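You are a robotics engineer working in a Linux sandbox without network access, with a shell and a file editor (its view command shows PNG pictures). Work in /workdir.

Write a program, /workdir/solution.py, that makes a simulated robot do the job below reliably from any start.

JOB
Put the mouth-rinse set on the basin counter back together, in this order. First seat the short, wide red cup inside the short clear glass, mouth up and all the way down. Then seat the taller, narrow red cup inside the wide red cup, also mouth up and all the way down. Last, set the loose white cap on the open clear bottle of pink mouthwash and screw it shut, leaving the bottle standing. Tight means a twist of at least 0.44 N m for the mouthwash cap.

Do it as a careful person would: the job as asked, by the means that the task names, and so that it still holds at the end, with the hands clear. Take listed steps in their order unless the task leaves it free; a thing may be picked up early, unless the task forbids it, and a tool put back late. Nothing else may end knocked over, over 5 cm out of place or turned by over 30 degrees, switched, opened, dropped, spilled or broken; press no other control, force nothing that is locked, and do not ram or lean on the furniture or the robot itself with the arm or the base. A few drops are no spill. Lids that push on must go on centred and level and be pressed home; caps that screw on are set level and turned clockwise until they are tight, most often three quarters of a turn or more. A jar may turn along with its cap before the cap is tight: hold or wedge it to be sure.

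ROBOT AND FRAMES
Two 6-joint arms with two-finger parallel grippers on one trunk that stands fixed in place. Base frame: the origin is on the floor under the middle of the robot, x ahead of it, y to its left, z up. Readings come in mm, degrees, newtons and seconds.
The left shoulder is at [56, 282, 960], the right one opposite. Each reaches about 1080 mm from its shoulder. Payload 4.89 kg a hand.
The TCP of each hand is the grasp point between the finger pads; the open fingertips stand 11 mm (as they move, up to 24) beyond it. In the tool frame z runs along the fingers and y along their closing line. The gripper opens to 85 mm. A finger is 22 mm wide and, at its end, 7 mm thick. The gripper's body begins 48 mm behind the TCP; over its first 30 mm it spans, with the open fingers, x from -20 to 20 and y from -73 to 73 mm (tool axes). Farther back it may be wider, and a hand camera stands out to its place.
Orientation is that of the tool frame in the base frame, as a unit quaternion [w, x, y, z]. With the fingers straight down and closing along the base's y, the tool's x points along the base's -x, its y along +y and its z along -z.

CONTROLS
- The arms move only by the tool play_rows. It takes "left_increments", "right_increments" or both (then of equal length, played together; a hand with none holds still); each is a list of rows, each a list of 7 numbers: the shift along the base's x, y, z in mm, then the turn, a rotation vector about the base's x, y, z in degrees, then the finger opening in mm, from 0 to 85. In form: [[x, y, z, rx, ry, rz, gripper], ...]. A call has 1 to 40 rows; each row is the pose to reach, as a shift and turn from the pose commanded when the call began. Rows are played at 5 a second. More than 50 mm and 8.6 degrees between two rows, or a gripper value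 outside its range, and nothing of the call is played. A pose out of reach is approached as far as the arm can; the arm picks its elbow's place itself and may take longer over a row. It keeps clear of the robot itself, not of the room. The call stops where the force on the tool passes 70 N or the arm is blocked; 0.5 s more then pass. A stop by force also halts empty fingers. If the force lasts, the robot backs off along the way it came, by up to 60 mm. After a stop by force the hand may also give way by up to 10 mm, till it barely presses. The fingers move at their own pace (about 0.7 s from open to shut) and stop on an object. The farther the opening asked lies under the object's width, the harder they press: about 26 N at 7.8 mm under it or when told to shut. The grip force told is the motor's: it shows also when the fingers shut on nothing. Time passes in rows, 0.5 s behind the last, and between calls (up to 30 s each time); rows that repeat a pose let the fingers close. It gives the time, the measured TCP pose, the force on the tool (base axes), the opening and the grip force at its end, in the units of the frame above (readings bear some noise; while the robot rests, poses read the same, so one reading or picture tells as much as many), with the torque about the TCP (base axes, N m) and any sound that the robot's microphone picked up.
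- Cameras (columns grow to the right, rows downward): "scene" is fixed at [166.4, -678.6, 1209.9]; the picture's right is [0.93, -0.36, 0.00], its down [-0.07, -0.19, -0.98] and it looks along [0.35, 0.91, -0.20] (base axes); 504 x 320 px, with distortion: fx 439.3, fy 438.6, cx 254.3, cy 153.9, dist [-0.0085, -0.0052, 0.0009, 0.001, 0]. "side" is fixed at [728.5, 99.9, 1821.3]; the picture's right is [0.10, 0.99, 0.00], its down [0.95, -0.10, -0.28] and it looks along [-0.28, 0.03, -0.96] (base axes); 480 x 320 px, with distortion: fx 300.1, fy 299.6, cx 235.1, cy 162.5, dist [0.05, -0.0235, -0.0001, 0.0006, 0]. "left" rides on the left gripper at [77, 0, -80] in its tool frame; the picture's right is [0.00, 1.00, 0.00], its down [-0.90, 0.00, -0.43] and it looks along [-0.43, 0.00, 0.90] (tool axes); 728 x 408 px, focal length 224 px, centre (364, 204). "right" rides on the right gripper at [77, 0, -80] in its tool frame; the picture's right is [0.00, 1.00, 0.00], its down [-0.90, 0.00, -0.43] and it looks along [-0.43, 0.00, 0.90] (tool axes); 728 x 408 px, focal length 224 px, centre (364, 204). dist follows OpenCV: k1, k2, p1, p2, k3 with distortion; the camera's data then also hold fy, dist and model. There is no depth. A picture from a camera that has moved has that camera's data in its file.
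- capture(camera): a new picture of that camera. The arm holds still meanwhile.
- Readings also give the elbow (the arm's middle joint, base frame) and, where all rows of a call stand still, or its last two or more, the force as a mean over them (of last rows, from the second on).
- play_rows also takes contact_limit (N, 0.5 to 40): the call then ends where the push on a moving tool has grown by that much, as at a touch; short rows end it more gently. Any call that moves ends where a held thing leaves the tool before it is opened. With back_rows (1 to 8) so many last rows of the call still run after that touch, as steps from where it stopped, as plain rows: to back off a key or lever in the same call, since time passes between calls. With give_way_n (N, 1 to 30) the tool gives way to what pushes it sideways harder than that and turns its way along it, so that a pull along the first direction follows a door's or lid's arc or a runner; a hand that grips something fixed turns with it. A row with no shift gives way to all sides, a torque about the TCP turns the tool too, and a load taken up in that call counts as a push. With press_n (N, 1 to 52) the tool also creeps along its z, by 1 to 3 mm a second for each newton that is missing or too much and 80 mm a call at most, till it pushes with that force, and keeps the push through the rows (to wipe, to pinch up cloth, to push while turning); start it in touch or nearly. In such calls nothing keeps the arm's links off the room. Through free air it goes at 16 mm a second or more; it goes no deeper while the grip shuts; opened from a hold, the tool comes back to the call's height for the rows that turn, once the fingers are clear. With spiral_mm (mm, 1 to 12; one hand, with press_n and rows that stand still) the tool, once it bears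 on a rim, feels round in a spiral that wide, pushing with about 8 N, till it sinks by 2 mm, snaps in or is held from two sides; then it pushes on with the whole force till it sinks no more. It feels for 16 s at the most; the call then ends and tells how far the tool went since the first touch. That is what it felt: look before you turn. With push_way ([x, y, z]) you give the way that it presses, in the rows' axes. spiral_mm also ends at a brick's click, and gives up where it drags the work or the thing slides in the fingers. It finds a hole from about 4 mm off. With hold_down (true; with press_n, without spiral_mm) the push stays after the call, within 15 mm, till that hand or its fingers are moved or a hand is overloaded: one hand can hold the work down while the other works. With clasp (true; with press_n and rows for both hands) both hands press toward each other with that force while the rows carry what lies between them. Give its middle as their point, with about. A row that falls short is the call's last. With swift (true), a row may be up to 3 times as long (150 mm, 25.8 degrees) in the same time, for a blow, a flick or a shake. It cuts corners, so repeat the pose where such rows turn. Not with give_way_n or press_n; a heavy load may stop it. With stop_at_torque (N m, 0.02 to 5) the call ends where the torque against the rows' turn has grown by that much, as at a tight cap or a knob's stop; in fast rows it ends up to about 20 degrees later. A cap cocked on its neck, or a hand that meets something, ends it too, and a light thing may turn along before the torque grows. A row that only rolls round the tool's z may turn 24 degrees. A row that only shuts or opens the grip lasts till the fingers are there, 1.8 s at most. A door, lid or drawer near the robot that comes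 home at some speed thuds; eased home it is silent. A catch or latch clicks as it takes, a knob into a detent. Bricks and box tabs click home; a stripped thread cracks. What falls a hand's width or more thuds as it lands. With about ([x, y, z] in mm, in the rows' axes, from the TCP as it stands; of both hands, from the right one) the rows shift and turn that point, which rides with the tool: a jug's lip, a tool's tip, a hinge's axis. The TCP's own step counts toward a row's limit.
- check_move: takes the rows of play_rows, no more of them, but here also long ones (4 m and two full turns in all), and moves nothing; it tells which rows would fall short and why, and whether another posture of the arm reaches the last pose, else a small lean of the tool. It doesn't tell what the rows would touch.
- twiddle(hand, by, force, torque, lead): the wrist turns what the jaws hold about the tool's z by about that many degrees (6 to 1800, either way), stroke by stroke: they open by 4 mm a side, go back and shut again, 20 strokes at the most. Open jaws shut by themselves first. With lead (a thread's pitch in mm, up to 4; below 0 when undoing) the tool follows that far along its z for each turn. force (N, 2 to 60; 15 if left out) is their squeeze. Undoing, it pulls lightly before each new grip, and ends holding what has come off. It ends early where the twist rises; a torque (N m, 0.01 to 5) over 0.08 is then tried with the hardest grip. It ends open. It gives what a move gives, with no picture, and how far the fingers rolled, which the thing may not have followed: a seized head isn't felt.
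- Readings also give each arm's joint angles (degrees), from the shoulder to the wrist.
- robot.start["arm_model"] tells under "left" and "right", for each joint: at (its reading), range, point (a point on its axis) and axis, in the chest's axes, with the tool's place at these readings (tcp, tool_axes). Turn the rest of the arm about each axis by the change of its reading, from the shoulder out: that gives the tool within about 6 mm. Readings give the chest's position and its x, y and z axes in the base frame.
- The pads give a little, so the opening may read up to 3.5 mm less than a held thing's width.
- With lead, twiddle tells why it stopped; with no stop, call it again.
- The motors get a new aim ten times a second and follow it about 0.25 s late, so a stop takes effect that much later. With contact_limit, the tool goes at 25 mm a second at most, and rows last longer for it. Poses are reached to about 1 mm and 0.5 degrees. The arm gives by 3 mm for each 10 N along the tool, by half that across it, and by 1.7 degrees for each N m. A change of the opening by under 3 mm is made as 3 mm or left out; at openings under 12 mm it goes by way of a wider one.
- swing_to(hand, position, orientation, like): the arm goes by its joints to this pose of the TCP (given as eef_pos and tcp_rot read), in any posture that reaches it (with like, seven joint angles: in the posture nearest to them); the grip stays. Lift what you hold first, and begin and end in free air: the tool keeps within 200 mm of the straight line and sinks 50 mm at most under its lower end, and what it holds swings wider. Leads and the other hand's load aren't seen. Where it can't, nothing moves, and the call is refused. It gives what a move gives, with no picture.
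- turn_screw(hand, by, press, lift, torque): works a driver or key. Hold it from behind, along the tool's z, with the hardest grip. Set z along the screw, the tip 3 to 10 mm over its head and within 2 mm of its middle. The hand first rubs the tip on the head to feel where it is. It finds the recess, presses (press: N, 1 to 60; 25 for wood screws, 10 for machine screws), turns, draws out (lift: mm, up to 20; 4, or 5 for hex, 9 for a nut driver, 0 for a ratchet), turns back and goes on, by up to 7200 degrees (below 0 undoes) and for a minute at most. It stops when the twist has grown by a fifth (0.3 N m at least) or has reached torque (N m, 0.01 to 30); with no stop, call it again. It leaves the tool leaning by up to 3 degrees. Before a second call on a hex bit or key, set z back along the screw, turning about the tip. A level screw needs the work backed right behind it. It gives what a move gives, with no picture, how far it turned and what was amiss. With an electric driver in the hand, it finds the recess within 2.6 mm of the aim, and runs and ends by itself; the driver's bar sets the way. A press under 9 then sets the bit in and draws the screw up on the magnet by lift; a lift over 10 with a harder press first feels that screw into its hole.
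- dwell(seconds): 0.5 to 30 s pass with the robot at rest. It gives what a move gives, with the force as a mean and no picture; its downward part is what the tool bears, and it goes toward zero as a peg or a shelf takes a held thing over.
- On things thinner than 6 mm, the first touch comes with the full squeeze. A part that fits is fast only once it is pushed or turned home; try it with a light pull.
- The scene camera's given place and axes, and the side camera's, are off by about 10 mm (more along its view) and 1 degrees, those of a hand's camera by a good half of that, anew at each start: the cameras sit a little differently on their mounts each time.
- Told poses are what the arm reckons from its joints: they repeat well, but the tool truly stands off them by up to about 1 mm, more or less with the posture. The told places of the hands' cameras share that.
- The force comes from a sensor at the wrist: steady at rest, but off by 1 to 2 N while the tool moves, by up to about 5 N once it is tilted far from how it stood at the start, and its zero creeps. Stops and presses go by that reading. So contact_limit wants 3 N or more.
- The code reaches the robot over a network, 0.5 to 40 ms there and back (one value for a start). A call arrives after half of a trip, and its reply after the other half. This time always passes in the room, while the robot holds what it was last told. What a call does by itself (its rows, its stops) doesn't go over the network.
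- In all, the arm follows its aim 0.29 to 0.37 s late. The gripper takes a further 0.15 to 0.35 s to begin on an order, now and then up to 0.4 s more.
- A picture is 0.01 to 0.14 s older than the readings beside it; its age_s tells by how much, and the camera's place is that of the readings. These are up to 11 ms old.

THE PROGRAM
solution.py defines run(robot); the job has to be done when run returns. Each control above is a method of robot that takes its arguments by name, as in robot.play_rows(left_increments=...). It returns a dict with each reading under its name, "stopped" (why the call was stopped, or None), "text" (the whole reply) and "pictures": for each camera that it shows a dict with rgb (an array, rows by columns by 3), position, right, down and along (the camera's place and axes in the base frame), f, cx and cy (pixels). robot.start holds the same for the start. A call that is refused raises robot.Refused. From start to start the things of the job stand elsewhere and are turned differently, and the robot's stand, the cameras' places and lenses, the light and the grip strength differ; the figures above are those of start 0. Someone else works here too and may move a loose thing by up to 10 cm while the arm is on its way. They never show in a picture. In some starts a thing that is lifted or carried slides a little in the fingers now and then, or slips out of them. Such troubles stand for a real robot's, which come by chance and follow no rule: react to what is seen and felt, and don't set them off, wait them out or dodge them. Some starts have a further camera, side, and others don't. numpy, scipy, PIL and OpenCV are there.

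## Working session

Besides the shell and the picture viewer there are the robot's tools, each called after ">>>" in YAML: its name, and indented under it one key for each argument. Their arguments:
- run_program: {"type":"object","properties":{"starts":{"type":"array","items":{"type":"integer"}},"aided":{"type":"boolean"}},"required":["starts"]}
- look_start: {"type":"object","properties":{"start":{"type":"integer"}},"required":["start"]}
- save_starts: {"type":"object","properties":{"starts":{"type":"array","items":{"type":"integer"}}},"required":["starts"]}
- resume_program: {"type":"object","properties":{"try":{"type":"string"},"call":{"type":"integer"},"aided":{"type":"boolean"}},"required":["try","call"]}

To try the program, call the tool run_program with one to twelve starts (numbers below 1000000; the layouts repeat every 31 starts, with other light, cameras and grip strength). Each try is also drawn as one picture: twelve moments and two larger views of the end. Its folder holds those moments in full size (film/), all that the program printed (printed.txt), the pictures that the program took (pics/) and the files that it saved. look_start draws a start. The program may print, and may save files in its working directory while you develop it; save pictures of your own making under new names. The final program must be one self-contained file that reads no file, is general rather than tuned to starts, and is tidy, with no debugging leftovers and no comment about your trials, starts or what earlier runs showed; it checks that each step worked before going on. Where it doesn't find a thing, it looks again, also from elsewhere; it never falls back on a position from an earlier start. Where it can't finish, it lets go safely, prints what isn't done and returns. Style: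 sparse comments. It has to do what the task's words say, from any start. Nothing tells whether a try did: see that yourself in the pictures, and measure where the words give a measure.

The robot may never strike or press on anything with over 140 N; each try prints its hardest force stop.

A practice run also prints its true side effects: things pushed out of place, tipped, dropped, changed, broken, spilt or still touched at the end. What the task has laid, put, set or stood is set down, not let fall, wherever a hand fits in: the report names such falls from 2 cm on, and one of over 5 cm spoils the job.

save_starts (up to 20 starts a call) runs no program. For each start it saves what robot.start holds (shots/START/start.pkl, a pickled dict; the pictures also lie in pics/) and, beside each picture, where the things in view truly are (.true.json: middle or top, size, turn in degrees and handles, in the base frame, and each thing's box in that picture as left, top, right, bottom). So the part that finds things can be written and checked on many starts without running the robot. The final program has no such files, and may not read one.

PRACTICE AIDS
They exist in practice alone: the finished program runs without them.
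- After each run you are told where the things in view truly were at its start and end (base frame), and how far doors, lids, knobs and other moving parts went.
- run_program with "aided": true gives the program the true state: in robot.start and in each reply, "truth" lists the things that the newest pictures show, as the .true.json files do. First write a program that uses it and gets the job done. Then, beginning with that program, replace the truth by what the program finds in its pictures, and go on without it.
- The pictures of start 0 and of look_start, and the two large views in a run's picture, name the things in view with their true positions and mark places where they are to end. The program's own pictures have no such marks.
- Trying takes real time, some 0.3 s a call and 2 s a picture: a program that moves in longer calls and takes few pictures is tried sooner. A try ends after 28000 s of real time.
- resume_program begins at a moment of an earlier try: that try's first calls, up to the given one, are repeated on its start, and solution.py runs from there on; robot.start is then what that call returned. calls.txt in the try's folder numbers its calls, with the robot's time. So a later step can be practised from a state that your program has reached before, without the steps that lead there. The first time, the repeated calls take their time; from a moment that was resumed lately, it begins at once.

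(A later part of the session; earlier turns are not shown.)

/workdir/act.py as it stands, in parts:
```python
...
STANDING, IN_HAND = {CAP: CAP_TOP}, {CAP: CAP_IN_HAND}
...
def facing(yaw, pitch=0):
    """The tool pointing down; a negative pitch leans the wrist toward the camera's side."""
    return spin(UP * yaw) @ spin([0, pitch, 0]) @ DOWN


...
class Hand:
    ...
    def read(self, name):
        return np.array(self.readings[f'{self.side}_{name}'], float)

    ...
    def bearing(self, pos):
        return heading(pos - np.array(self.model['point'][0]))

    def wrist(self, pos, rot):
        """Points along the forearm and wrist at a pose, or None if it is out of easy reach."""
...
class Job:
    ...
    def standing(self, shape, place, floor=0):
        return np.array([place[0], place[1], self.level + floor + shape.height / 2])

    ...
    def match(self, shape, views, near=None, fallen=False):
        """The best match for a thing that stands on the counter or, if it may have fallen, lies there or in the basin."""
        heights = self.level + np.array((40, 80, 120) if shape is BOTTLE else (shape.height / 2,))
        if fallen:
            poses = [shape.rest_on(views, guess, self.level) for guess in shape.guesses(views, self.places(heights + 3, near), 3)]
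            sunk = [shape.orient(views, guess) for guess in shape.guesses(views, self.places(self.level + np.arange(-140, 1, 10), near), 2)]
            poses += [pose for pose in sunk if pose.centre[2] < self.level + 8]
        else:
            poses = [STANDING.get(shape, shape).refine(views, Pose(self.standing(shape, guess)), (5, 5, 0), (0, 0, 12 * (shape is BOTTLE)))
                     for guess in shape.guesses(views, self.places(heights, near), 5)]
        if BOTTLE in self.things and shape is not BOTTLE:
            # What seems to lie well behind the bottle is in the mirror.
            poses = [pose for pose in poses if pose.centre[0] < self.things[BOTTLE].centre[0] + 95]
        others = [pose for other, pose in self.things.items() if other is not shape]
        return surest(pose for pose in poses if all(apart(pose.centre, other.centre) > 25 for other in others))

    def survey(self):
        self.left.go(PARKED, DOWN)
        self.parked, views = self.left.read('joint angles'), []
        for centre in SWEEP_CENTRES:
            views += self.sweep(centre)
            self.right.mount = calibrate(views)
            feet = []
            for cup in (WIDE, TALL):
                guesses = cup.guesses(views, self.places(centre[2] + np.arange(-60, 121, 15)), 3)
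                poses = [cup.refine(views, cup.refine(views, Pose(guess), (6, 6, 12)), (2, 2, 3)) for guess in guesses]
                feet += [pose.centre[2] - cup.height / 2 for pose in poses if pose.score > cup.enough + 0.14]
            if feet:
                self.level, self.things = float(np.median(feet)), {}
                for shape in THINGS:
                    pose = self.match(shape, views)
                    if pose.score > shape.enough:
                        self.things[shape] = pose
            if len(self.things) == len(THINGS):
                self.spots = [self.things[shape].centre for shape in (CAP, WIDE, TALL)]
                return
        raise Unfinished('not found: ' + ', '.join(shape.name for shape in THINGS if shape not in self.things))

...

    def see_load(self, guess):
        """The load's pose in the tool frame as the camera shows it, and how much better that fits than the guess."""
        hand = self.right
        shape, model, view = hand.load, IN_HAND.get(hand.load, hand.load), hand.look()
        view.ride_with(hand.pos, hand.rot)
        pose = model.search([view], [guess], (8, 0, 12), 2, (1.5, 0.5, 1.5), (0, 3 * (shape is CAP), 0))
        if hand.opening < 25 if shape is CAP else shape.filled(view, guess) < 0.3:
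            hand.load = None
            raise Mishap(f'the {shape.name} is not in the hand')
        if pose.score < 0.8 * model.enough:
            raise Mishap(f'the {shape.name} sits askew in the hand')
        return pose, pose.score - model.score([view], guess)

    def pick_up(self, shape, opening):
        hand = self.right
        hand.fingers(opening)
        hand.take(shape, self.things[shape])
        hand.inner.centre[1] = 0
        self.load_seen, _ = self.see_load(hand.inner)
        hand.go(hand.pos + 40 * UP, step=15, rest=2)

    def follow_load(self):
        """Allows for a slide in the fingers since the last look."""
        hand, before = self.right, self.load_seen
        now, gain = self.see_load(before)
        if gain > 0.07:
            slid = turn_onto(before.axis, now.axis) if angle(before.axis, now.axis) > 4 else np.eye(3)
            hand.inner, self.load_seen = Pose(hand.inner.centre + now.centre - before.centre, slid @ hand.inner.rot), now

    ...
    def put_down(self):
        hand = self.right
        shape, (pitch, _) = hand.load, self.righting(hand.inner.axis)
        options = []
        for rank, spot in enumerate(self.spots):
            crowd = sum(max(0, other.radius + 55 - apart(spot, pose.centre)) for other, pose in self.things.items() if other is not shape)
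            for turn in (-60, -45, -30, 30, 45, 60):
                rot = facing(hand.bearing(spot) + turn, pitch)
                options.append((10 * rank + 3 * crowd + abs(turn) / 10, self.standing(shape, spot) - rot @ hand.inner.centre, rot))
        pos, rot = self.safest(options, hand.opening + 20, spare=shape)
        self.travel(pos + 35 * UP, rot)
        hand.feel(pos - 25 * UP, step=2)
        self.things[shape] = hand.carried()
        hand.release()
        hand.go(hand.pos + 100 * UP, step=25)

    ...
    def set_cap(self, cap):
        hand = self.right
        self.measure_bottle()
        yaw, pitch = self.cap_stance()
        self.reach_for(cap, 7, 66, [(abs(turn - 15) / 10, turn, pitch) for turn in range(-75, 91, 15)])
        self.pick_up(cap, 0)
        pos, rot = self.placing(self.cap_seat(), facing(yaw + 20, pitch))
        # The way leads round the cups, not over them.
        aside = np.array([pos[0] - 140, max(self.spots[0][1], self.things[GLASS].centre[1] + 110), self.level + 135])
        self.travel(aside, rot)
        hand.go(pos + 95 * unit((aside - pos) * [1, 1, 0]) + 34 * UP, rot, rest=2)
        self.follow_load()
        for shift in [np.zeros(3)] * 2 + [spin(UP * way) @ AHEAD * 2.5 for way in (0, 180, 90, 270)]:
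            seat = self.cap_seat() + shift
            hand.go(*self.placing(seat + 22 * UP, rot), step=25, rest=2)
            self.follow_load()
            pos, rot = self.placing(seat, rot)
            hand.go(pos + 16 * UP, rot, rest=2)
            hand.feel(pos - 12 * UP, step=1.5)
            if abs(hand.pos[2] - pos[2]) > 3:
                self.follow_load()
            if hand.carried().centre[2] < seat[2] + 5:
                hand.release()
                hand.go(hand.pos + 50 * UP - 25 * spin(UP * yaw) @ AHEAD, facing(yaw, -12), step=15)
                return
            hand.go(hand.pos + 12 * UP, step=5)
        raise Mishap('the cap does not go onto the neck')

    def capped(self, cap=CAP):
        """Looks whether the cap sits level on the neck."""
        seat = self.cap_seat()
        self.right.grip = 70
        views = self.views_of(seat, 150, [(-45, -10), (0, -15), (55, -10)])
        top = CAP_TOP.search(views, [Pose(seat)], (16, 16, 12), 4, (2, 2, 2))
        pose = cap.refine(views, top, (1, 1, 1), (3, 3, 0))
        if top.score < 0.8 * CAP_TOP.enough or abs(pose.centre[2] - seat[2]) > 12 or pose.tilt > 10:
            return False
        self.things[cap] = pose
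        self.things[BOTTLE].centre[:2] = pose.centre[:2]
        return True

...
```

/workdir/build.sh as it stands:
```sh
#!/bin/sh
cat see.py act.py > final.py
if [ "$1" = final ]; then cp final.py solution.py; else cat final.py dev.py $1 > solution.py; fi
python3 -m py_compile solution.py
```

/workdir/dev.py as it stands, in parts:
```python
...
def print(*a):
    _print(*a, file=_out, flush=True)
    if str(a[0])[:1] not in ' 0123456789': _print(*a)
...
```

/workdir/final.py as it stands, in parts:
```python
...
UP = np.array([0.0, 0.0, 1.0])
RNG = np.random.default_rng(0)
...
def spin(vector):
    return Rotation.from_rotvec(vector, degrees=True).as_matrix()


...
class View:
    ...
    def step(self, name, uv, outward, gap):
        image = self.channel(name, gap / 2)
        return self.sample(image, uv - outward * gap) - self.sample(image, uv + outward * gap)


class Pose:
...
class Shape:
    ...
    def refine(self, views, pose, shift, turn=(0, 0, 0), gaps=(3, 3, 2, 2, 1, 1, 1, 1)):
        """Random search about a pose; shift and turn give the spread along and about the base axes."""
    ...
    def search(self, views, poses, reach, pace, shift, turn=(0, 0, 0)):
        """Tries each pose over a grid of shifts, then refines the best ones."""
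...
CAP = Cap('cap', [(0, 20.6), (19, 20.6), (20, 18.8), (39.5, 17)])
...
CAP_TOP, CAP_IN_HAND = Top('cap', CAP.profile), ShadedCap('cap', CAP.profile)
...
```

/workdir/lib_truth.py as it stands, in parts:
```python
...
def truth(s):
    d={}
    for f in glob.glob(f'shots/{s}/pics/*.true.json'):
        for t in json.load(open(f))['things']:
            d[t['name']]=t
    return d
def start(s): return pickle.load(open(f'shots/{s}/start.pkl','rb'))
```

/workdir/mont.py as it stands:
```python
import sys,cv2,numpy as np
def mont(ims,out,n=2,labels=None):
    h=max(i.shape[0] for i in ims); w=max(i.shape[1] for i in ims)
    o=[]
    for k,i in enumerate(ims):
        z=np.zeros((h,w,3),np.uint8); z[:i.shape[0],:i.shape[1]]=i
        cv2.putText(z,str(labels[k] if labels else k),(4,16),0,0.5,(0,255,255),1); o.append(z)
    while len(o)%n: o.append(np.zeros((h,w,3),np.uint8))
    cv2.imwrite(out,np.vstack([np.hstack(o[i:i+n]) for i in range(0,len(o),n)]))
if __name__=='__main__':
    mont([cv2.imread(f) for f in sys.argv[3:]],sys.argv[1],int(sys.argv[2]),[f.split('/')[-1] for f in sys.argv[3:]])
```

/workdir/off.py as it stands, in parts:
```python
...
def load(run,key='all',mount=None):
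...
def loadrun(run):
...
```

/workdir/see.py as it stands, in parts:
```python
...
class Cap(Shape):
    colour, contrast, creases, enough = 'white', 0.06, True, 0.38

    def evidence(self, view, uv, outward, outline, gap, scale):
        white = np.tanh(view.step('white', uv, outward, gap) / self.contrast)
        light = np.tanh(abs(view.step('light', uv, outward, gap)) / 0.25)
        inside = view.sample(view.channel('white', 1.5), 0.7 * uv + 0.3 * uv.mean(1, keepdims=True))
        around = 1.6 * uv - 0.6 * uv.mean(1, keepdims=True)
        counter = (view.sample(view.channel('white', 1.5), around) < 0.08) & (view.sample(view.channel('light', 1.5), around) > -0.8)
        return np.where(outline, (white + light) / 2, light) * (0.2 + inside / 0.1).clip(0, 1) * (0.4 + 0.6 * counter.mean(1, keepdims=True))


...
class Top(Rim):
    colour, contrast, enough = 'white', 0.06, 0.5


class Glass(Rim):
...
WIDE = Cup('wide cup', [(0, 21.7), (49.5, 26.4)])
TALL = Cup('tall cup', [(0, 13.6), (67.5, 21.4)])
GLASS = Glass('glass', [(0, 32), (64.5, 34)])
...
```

>>> save_starts:
  starts: [124,125,126,127,128,129,130,131,132,133,134,135,136,137,138,139,140,141,142,143]

```text
shots/124: start.pkl, pics/000_scene.true.json, pics/000_right.true.json, pics/000_left.true.json, pics/000_side.true.json
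shots/125: start.pkl, pics/000_scene.true.json, pics/000_right.true.json, pics/000_left.true.json, pics/000_side.true.json
shots/126: start.pkl, pics/000_scene.true.json, pics/000_right.true.json, pics/000_left.true.json, pics/000_side.true.json
shots/127: start.pkl, pics/000_scene.true.json, pics/000_right.true.json, pics/000_left.true.json, pics/000_side.true.json
shots/128: start.pkl, pics/000_scene.true.json, pics/000_right.true.json, pics/000_left.true.json, pics/000_side.true.json
shots/129: start.pkl, pics/000_scene.true.json, pics/000_right.true.json, pics/000_left.true.json, pics/000_side.true.json
shots/130: start.pkl, pics/000_scene.true.json, pics/000_right.true.json, pics/000_left.true.json, pics/000_side.true.json
shots/131: start.pkl, pics/000_scene.true.json, pics/000_right.true.json, pics/000_left.true.json, pics/000_side.true.json
shots/132: start.pkl, pics/000_scene.true.json, pics/000_right.true.json, pics/000_left.true.json, pics/000_side.true.json
shots/133: start.pkl, pics/000_scene.true.json, pics/000_right.true.json, pics/000_left.true.json, pics/000_side.true.json
shots/134: start.pkl, pics/000_scene.true.json, pics/000_right.true.json, pics/000_left.true.json, pics/000_side.true.json
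shots/135: start.pkl, pics/000_scene.true.json, pics/000_right.true.json, pics/000_left.true.json, pics/000_side.true.json
shots/136: start.pkl, pics/000_scene.true.json, pics/000_right.true.json, pics/000_left.true.json, pics/000_side.true.json
shots/137: start.pkl, pics/000_scene.true.json, pics/000_right.true.json, pics/000_left.true.json, pics/000_side.true.json
shots/138: start.pkl, pics/000_scene.true.json, pics/000_right.true.json, pics/000_left.true.json, pics/000_side.true.json
shots/139: start.pkl, pics/000_scene.true.json, pics/000_right.true.json, pics/000_left.true.json, pics/000_side.true.json
shots/140: start.pkl, pics/000_scene.true.json, pics/000_right.true.json, pics/000_left.true.json, pics/000_side.true.json
shots/141: start.pkl, pics/000_scene.true.json, pics/000_right.true.json, pics/000_left.true.json, pics/000_side.true.json
shots/142: start.pkl, pics/000_scene.true.json, pics/000_right.true.json, pics/000_left.true.json, pics/000_side.true.json
shots/143: start.pkl, pics/000_scene.true.json, pics/000_right.true.json, pics/000_left.true.json, pics/000_side.true.json
```

```bash
cd /workdir && cat > t22.py <<'E'
import pickle,glob,numpy as np,cv2
np.set_printoptions(precision=0,suppress=True)
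rows=[];ims=[]
for d in glob.glob('shots/*'):
    s=pickle.load(open(d+'/start.pkl','rb')); im=s['pictures']['right']['rgb']; f=np.float32(im)
    m=f[...,1]>np.percentile(f[...,1],70); c=np.median(f[m],0)
    g=cv2.cvtColor(im,cv2.COLOR_RGB2GRAY).astype(np.float32); hp=g-cv2.GaussianBlur(g,(0,0),1.2)
    rows.append((int(d[6:]),c,np.log(c[2]/c[0]),(f.max(2)>=254).mean(),np.median(abs(hp[m])),np.percentile(abs(hp),99),im))
rows.sort(key=lambda r:-r[1].max())
for r in rows[:7]+rows[-5:]: print(r[0],r[1],'b/r %.2f sat %.3f grain %.1f sharp %.0f'%r[2:6])
print()
for key in (2,4,5):
    rr=sorted(rows,key=lambda r:r[key]); print(key,[(r[0],round(float(r[key]),2)) for r in rr[:4]+rr[-4:]])
pick=rows[:3]+rows[-3:]+sorted(rows,key=lambda r:r[2])[-2:]+sorted(rows,key=lambda r:r[2])[:1]
ims=[cv2.putText(cv2.resize(r[-1][...,::-1],(485,272),interpolation=cv2.INTER_AREA),str(r[0]),(5,25),0,0.8,(0,255,0),2) for r in pick]
cv2.imwrite('v/a.png',np.vstack([np.hstack(ims[k:k+3]) for k in (0,3,6)]))
E
python3 t22.py
```

```text
94 [248. 243. 215.] b/r -0.14 sat 0.101 grain 1.1 sharp 26
11 [235. 216. 192.] b/r -0.20 sat 0.031 grain 1.5 sharp 29
18 [233. 228. 200.] b/r -0.15 sat 0.007 grain 0.8 sharp 18
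105 [232. 217. 194.] b/r -0.18 sat 0.010 grain 0.8 sharp 27
138 [216. 201. 177.] b/r -0.20 sat 0.004 grain 1.3 sharp 22
127 [213. 208. 185.] b/r -0.14 sat 0.005 grain 0.7 sharp 21
142 [210. 199. 175.] b/r -0.18 sat 0.001 grain 1.0 sharp 60
124 [166. 160. 144.] b/r -0.14 sat 0.001 grain 0.9 sharp 25
5 [163. 155. 138.] b/r -0.17 sat 0.000 grain 0.6 sharp 19
6 [162. 156. 140.] b/r -0.15 sat 0.000 grain 0.8 sharp 24
137 [160. 159. 148.] b/r -0.08 sat 0.000 grain 0.8 sharp 18
103 [159. 152. 135.] b/r -0.16 sat 0.000 grain 0.9 sharp 16

2 [(112, -0.27), (97, -0.27), (100, -0.23), (129, -0.22), (111, -0.07), (108, -0.07), (109, -0.04), (9, -0.04)]
4 [(5, 0.62), (140, 0.72), (129, 0.72), (127, 0.73), (11, 1.46), (95, 1.58), (112, 1.67), (101, 1.81)]
5 [(19, 14.8), (109, 15.1), (129, 15.94), (103, 16.02), (139, 51.64), (104, 53.53), (101, 59.31), (142, 60.01)]
```

View /workdir/v/a.png

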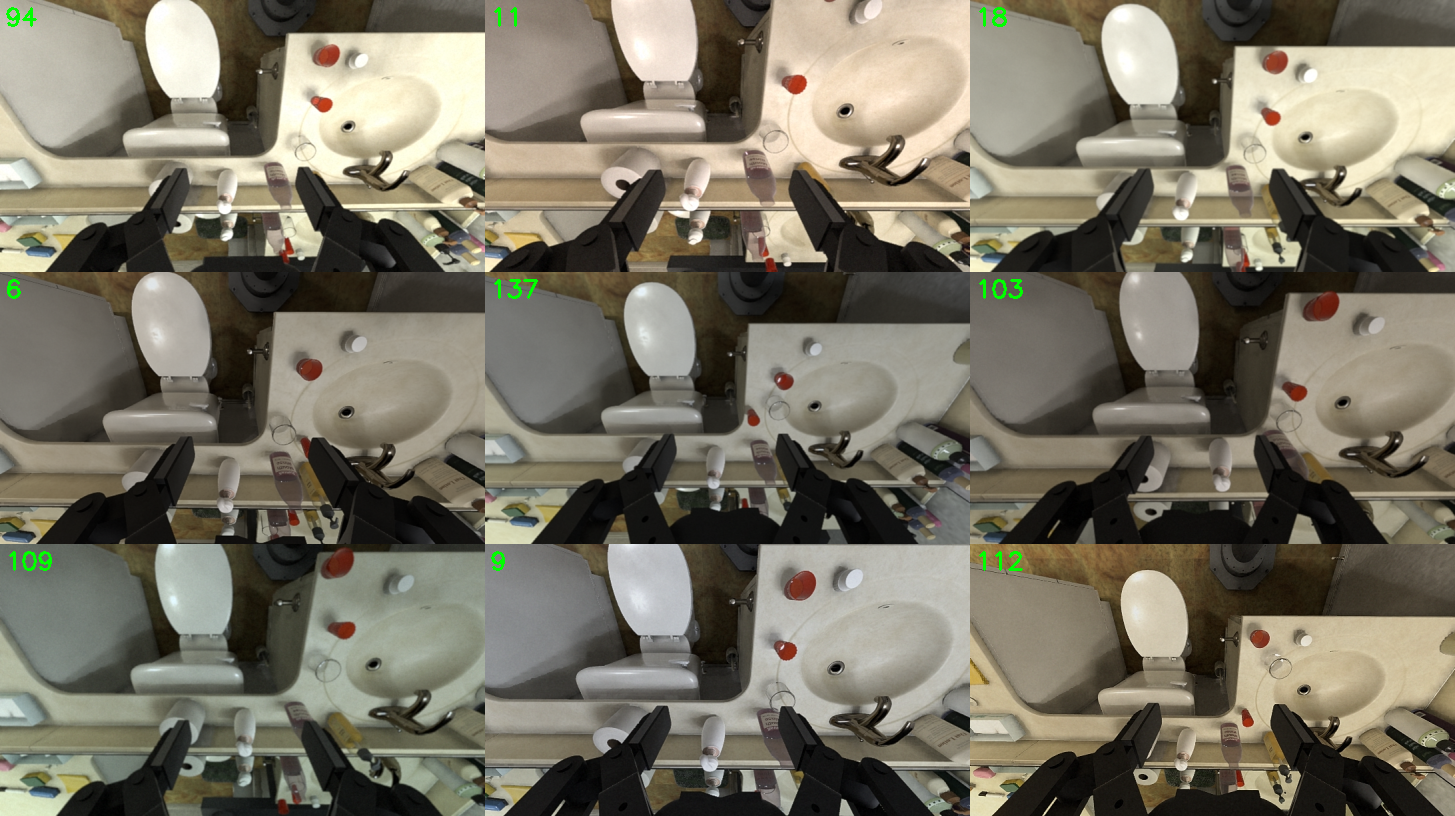

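```bash
cd /workdir && cat > t23.py <<'E'
from off import *
import glob,re,os,copy
class Top2(Top):
    def evidence(self, view, uv, outward, outline, gap, scale):
        return np.tanh(np.maximum(view.step('white', uv, outward, gap) / self.contrast, view.step('light', uv, outward, gap) / 0.3))
class Top3(Top):
    def evidence(self, view, uv, outward, outline, gap, scale):
        return np.tanh(view.step('white', uv, outward, gap) / self.contrast + view.step('light', uv, outward, gap) / 0.25)
M=[CAP_TOP,Top2('cap',CAP.profile),Top3('cap',CAP.profile)]
if not os.path.exists('capped.pkl'):
    C=[]
    for d in sorted(glob.glob('runs/02[136]_*'))+sorted(glob.glob('runs/022_*'))[:6]:
        V=loadrun(d[5:]); t=open(d+'/dev.txt').read()
        for v in V: v.cache={}
        seen=set()
        for i,ok in re.findall(r'#(\d+) +capped (\w+)',t):
            if ok in seen: continue
            seen.add(ok)
            vs=[v for v in V[int(i)-3:int(i)] if v.tag.endswith('capped')]; T=vs[-1].truth
            C.append((d[5:],ok,vs,np.r_[T['mouthwash bottle']['centre'][:2],1031],np.array(T['mouthwash cap']['centre'])))
        C.append((d[5:],'survey',V[:8],None,np.array(V[7].truth['mouthwash cap']['centre'])))
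    pickle.dump(C,open('capped.pkl','wb'))
C=pickle.load(open('capped.pkl','rb')); _,caps=pickle.load(open('hand2.pkl','rb'))
def alter(v,g):
    w=copy.copy(v); w.cache={}; w.rgb=np.uint8((v.rgb*np.array(g)).clip(0,255)); return w
def pc(a): return np.percentile(a,[0,10,50,100]).round(2).tolist()
for g in [(1,1,1),(1.1,1.12,1.2),(1.25,1.25,1.25)]:
  print(g)
  for m in M:
    a=[];e=[];f=[]
    for run,i,v,c in caps:
        if v.truth['mouthwash cap']['tilt']>5 or not run.startswith(('026','022')): continue
        w=alter(v,g); p=m.search([w],[Pose(c)],(9,9,0),3,(2,2,0)); a.append(p.score); e.append(np.linalg.norm(p.centre-c))
        f.append(max(m.search([w],[Pose(c+spin(UP*k)@[r,0,0])],(9,9,0),3,(2,2,0)).score for k,r in zip(RNG.uniform(0,360,3),(50,70,100))))
    y=[];n=[];s=[];ey=[]
    for run,ok,vs,seat,c in C:
        ws=[alter(v,g) for v in vs]
        if ok=='survey': s.append(m.refine(ws,Pose(c),(3,3,0)).score); continue
        p=m.search(ws,[Pose(seat)],(16,16,12),4,(2,2,2)); (y if ok=='True' else n).append(p.score)
        if ok=='True': ey.append(np.linalg.norm((p.centre-c)))
    print('  ',type(m).__name__,'near',pc(a),'err',pc(e)[2:],'false',pc(f)[2:],'| survey',pc(s)[:3],'| capped',pc(y)[:3],'err',pc(ey)[2:],'open',pc(n)[2:])
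E
python3 t23.py
```

```text
(1, 1, 1)
   Top near [0.51, 0.76, 0.83, 0.91] err [1.31, 2.51] false [0.11, 0.2] | survey [0.58, 0.71, 0.78] | capped [0.67, 0.74, 0.83] err [1.84, 2.65] open [0.1, 0.18]
   Top2 near [0.72, 0.82, 0.85, 0.91] err [1.18, 2.39] false [0.25, 0.39] | survey [0.71, 0.74, 0.79] | capped [0.79, 0.81, 0.85] err [1.87, 2.79] open [0.23, 0.36]
   Top3 near [0.87, 0.93, 0.96, 0.98] err [1.17, 2.31] false [0.25, 0.38] | survey [0.87, 0.91, 0.93] | capped [0.87, 0.89, 0.93] err [2.03, 3.11] open [0.18, 0.23]
(1.1, 1.12, 1.2)
   Top near [0.06, 0.32, 0.83, 0.91] err [1.33, 16.29] false [0.11, 0.28] | survey [0.05, 0.42, 0.75] | capped [0.22, 0.56, 0.82] err [1.77, 23.45] open [0.09, 0.19]
   Top2 near [0.45, 0.54, 0.84, 0.92] err [1.26, 2.41] false [0.26, 0.41] | survey [0.49, 0.57, 0.78] | capped [0.74, 0.77, 0.84] err [1.8, 2.77] open [0.22, 0.39]
   Top3 near [0.21, 0.47, 0.95, 0.98] err [1.25, 3.17] false [0.24, 0.37] | survey [0.31, 0.64, 0.9] | capped [0.7, 0.84, 0.92] err [1.98, 3.05] open [0.19, 0.24]
(1.25, 1.25, 1.25)
   Top near [0.07, 0.36, 0.86, 0.96] err [1.24, 16.41] false [0.12, 0.38] | survey [0.08, 0.56, 0.81] | capped [0.27, 0.7, 0.84] err [1.87, 3.25] open [0.12, 0.18]
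   Top2 near [0.32, 0.56, 0.88, 0.96] err [1.15, 2.41] false [0.25, 0.38] | survey [0.43, 0.64, 0.81] | capped [0.7, 0.73, 0.85] err [1.84, 2.89] open [0.23, 0.38]
   Top3 near [0.18, 0.6, 0.95, 0.99] err [1.18, 3.14] false [0.29, 0.46] | survey [0.26, 0.76, 0.93] | capped [0.68, 0.79, 0.93] err [2.01, 3.0] open [0.19, 0.26]
```

```bash
cd /workdir && python3 - <<'E'
s=open('see.py').read()
def rep(a,b):
    global s
    assert s.count(a)==1,(s.count(a),a)
    s=s.replace(a,b)
rep("""    colour, contrast, enough = 'white', 0.06, 0.5

""","""    enough = 0.5

    def evidence(self, view, uv, outward, outline, gap, scale):
        return np.tanh(np.maximum(view.step('white', uv, outward, gap) / 0.06, view.step('light', uv, outward, gap) / 0.3))

""")
rep("'white', 0.06, True, 0.38","'white', 0.06, True, 0.31")
open('see.py','w').write(s)
s=open('act.py').read()
rep("top.score < 0.8 * CAP_TOP.enough","top.score < CAP_TOP.enough")
rep("poses += [pose for pose in sunk if pose.centre[2] < self.level + 8]","poses += [pose for pose in sunk if -130 < pose.centre[2] - self.level < 8]")
rep("""                    if pose.score > shape.enough:
                        self.things[shape] = pose
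""","""                    if pose.score > STANDING.get(shape, shape).enough:
                        self.things[shape] = pose
""")
rep("def see_load(self, guess):","def see_load(self, guess, reach):")
rep("model.search([view], [guess], (8, 0, 12), 2,","model.search([view], [guess], reach, 2,")
rep("self.see_load(hand.inner)","self.see_load(hand.inner, (4, 0, 4))")
rep("self.see_load(before)","self.see_load(before, (8, 0, 12))")
rep("""            for turn in (-60, -45, -30, 30, 45, 60):
                rot = facing(hand.bearing(spot) + turn, pitch)
                options.append((10 * rank + 3 * crowd + abs(turn) / 10, self.standing(shape, spot) - rot @ hand.inner.centre, rot))
""","""            for turn in range(-80, 81, 20):
                rot = facing(hand.bearing(spot) + turn, pitch)
                pos = self.standing(shape, spot) - rot @ hand.inner.centre
                if hand.wrist(pos + 120 * UP, rot) is not None:
                    options.append((10 * rank + 3 * crowd + abs(turn) / 10, pos, rot))
""")
rep("""                self.spots = [self.things[shape].centre for shape in (CAP, WIDE, TALL)]
""","""                cap, wide, tall = (self.things[shape].centre for shape in (CAP, WIDE, TALL))
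                self.spots = [(cap + wide) / 2, cap, wide, tall]
""")
rep("max(self.spots[0][1], self.things[GLASS].centre[1] + 110)","max(hand.pos[1], self.things[GLASS].centre[1] + 130)")
open('act.py','w').write(s)
E
./build.sh final; cat > t24.py <<'E'
from off import *
import copy, final as F
C=pickle.load(open('capped.pkl','rb'))
def alter(v,g):
    w=copy.copy(v); w.cache={}; w.rgb=np.uint8((v.rgb*np.array(g)).clip(0,255)); return w
j=F.Job.__new__(F.Job); j.level=824
for g in [(1,1,1),(1.1,1.12,1.2),(1.25,1.25,1.25),(0.7,0.68,0.62)]:
    R={s:[] for s in F.THINGS}; tl=[]
    for run,ok,vs,seat,c in C:
        if not run.startswith(('026','022')): continue
        ws=[alter(v,g) for v in vs]
        if ok=='True':
            top=F.CAP_TOP.search(ws,[Pose(seat)],(16,16,12),4,(2,2,2)); p=F.CAP.refine(ws,top,(1,1,1),(3,3,0)); tl.append((round(p.tilt),round(np.linalg.norm((p.centre-c)[:2]),1)))
        if ok!='survey': continue
        j.things={}
        for s,n in zip(F.THINGS,('wide rinse cup','tall rinse cup','mouthwash cap','short glass','mouthwash bottle')):
            p=j.match(s,ws); j.things[s]=p; e=np.linalg.norm((p.centre-vs[-1].truth[n]['centre'])[:2]); R[s].append((round(p.score,2),round(e,1),run[4:]))
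    print(g,'capped tilt',max(tl),'err',max(t[1] for t in tl))
    for s,r in R.items(): print('   ',s.name,sorted(r)[:2],'bad',[x for x in r if x[1]>5])
E
python3 t24.py 2>&1 | sed 's/np.float64//g'
```

```text
(1, 1, 1) capped tilt (2, (1.1)) err 1.1
    wide cup [(0.76, (2.2), 'start15'), (0.78, (1.3), 'start70')] bad []
    tall cup [(0.86, (1.9), 'start15'), (0.87, (0.7), 'start76')] bad []
    cap [(0.71, (1.2), 'start62'), (0.74, (1.0), 'start78')] bad []
    glass [(0.58, (2.2), 'start64'), (0.61, (2.0), 'start11')] bad []
    bottle [(0.56, (0.5), 'start73'), (0.57, (0.5), 'start16')] bad []
(1.1, 1.12, 1.2) capped tilt (3, (1.2)) err 1.2
    wide cup [(0.78, (2.1), 'start15'), (0.79, (1.3), 'start70')] bad []
    tall cup [(0.87, (0.7), 'start76'), (0.87, (1.8), 'start15')] bad []
    cap [(0.49, (1.1), 'start73'), (0.5, (1.0), 'start78')] bad []
    glass [(0.58, (2.2), 'start64'), (0.61, (2.0), 'start11')] bad []
    bottle [(0.55, (0.6), 'start73'), (0.57, (0.5), 'start16')] bad []
(1.25, 1.25, 1.25) capped tilt (2, (1.2)) err 1.2
    wide cup [(0.78, (2.2), 'start15'), (0.79, (1.3), 'start70')] bad []
    tall cup [(0.87, (1.8), 'start15'), (0.88, (0.7), 'start76')] bad []
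    cap [(0.34, (456.7), 'start73'), (0.41, (332.8), 'start68')] bad [(0.41, (332.8), 'start68'), (0.34, (456.7), 'start73')]
    glass [(0.57, (2.2), 'start64'), (0.59, (1.9), 'start11')] bad []
    bottle [(0.48, (1.2), 'start73'), (0.58, (0.4), 'start16')] bad []
(0.7, 0.68, 0.62) capped tilt (2, (1.1)) err 1.2
    wide cup [(0.73, (2.2), 'start15'), (0.75, (1.3), 'start70')] bad []
    tall cup [(0.84, (1.8), 'start15'), (0.85, (0.6), 'start76')] bad []
    cap [(0.69, (1.3), 'start62'), (0.72, (1.0), 'start78')] bad []
    glass [(0.57, (2.2), 'start64'), (0.59, (2.1), 'start11')] bad []
    bottle [(0.56, (0.2), 'start73'), (0.57, (0.5), 'start16')] bad []
```

```bash
cd /workdir && ./build.sh
```

```text
(no output)
```

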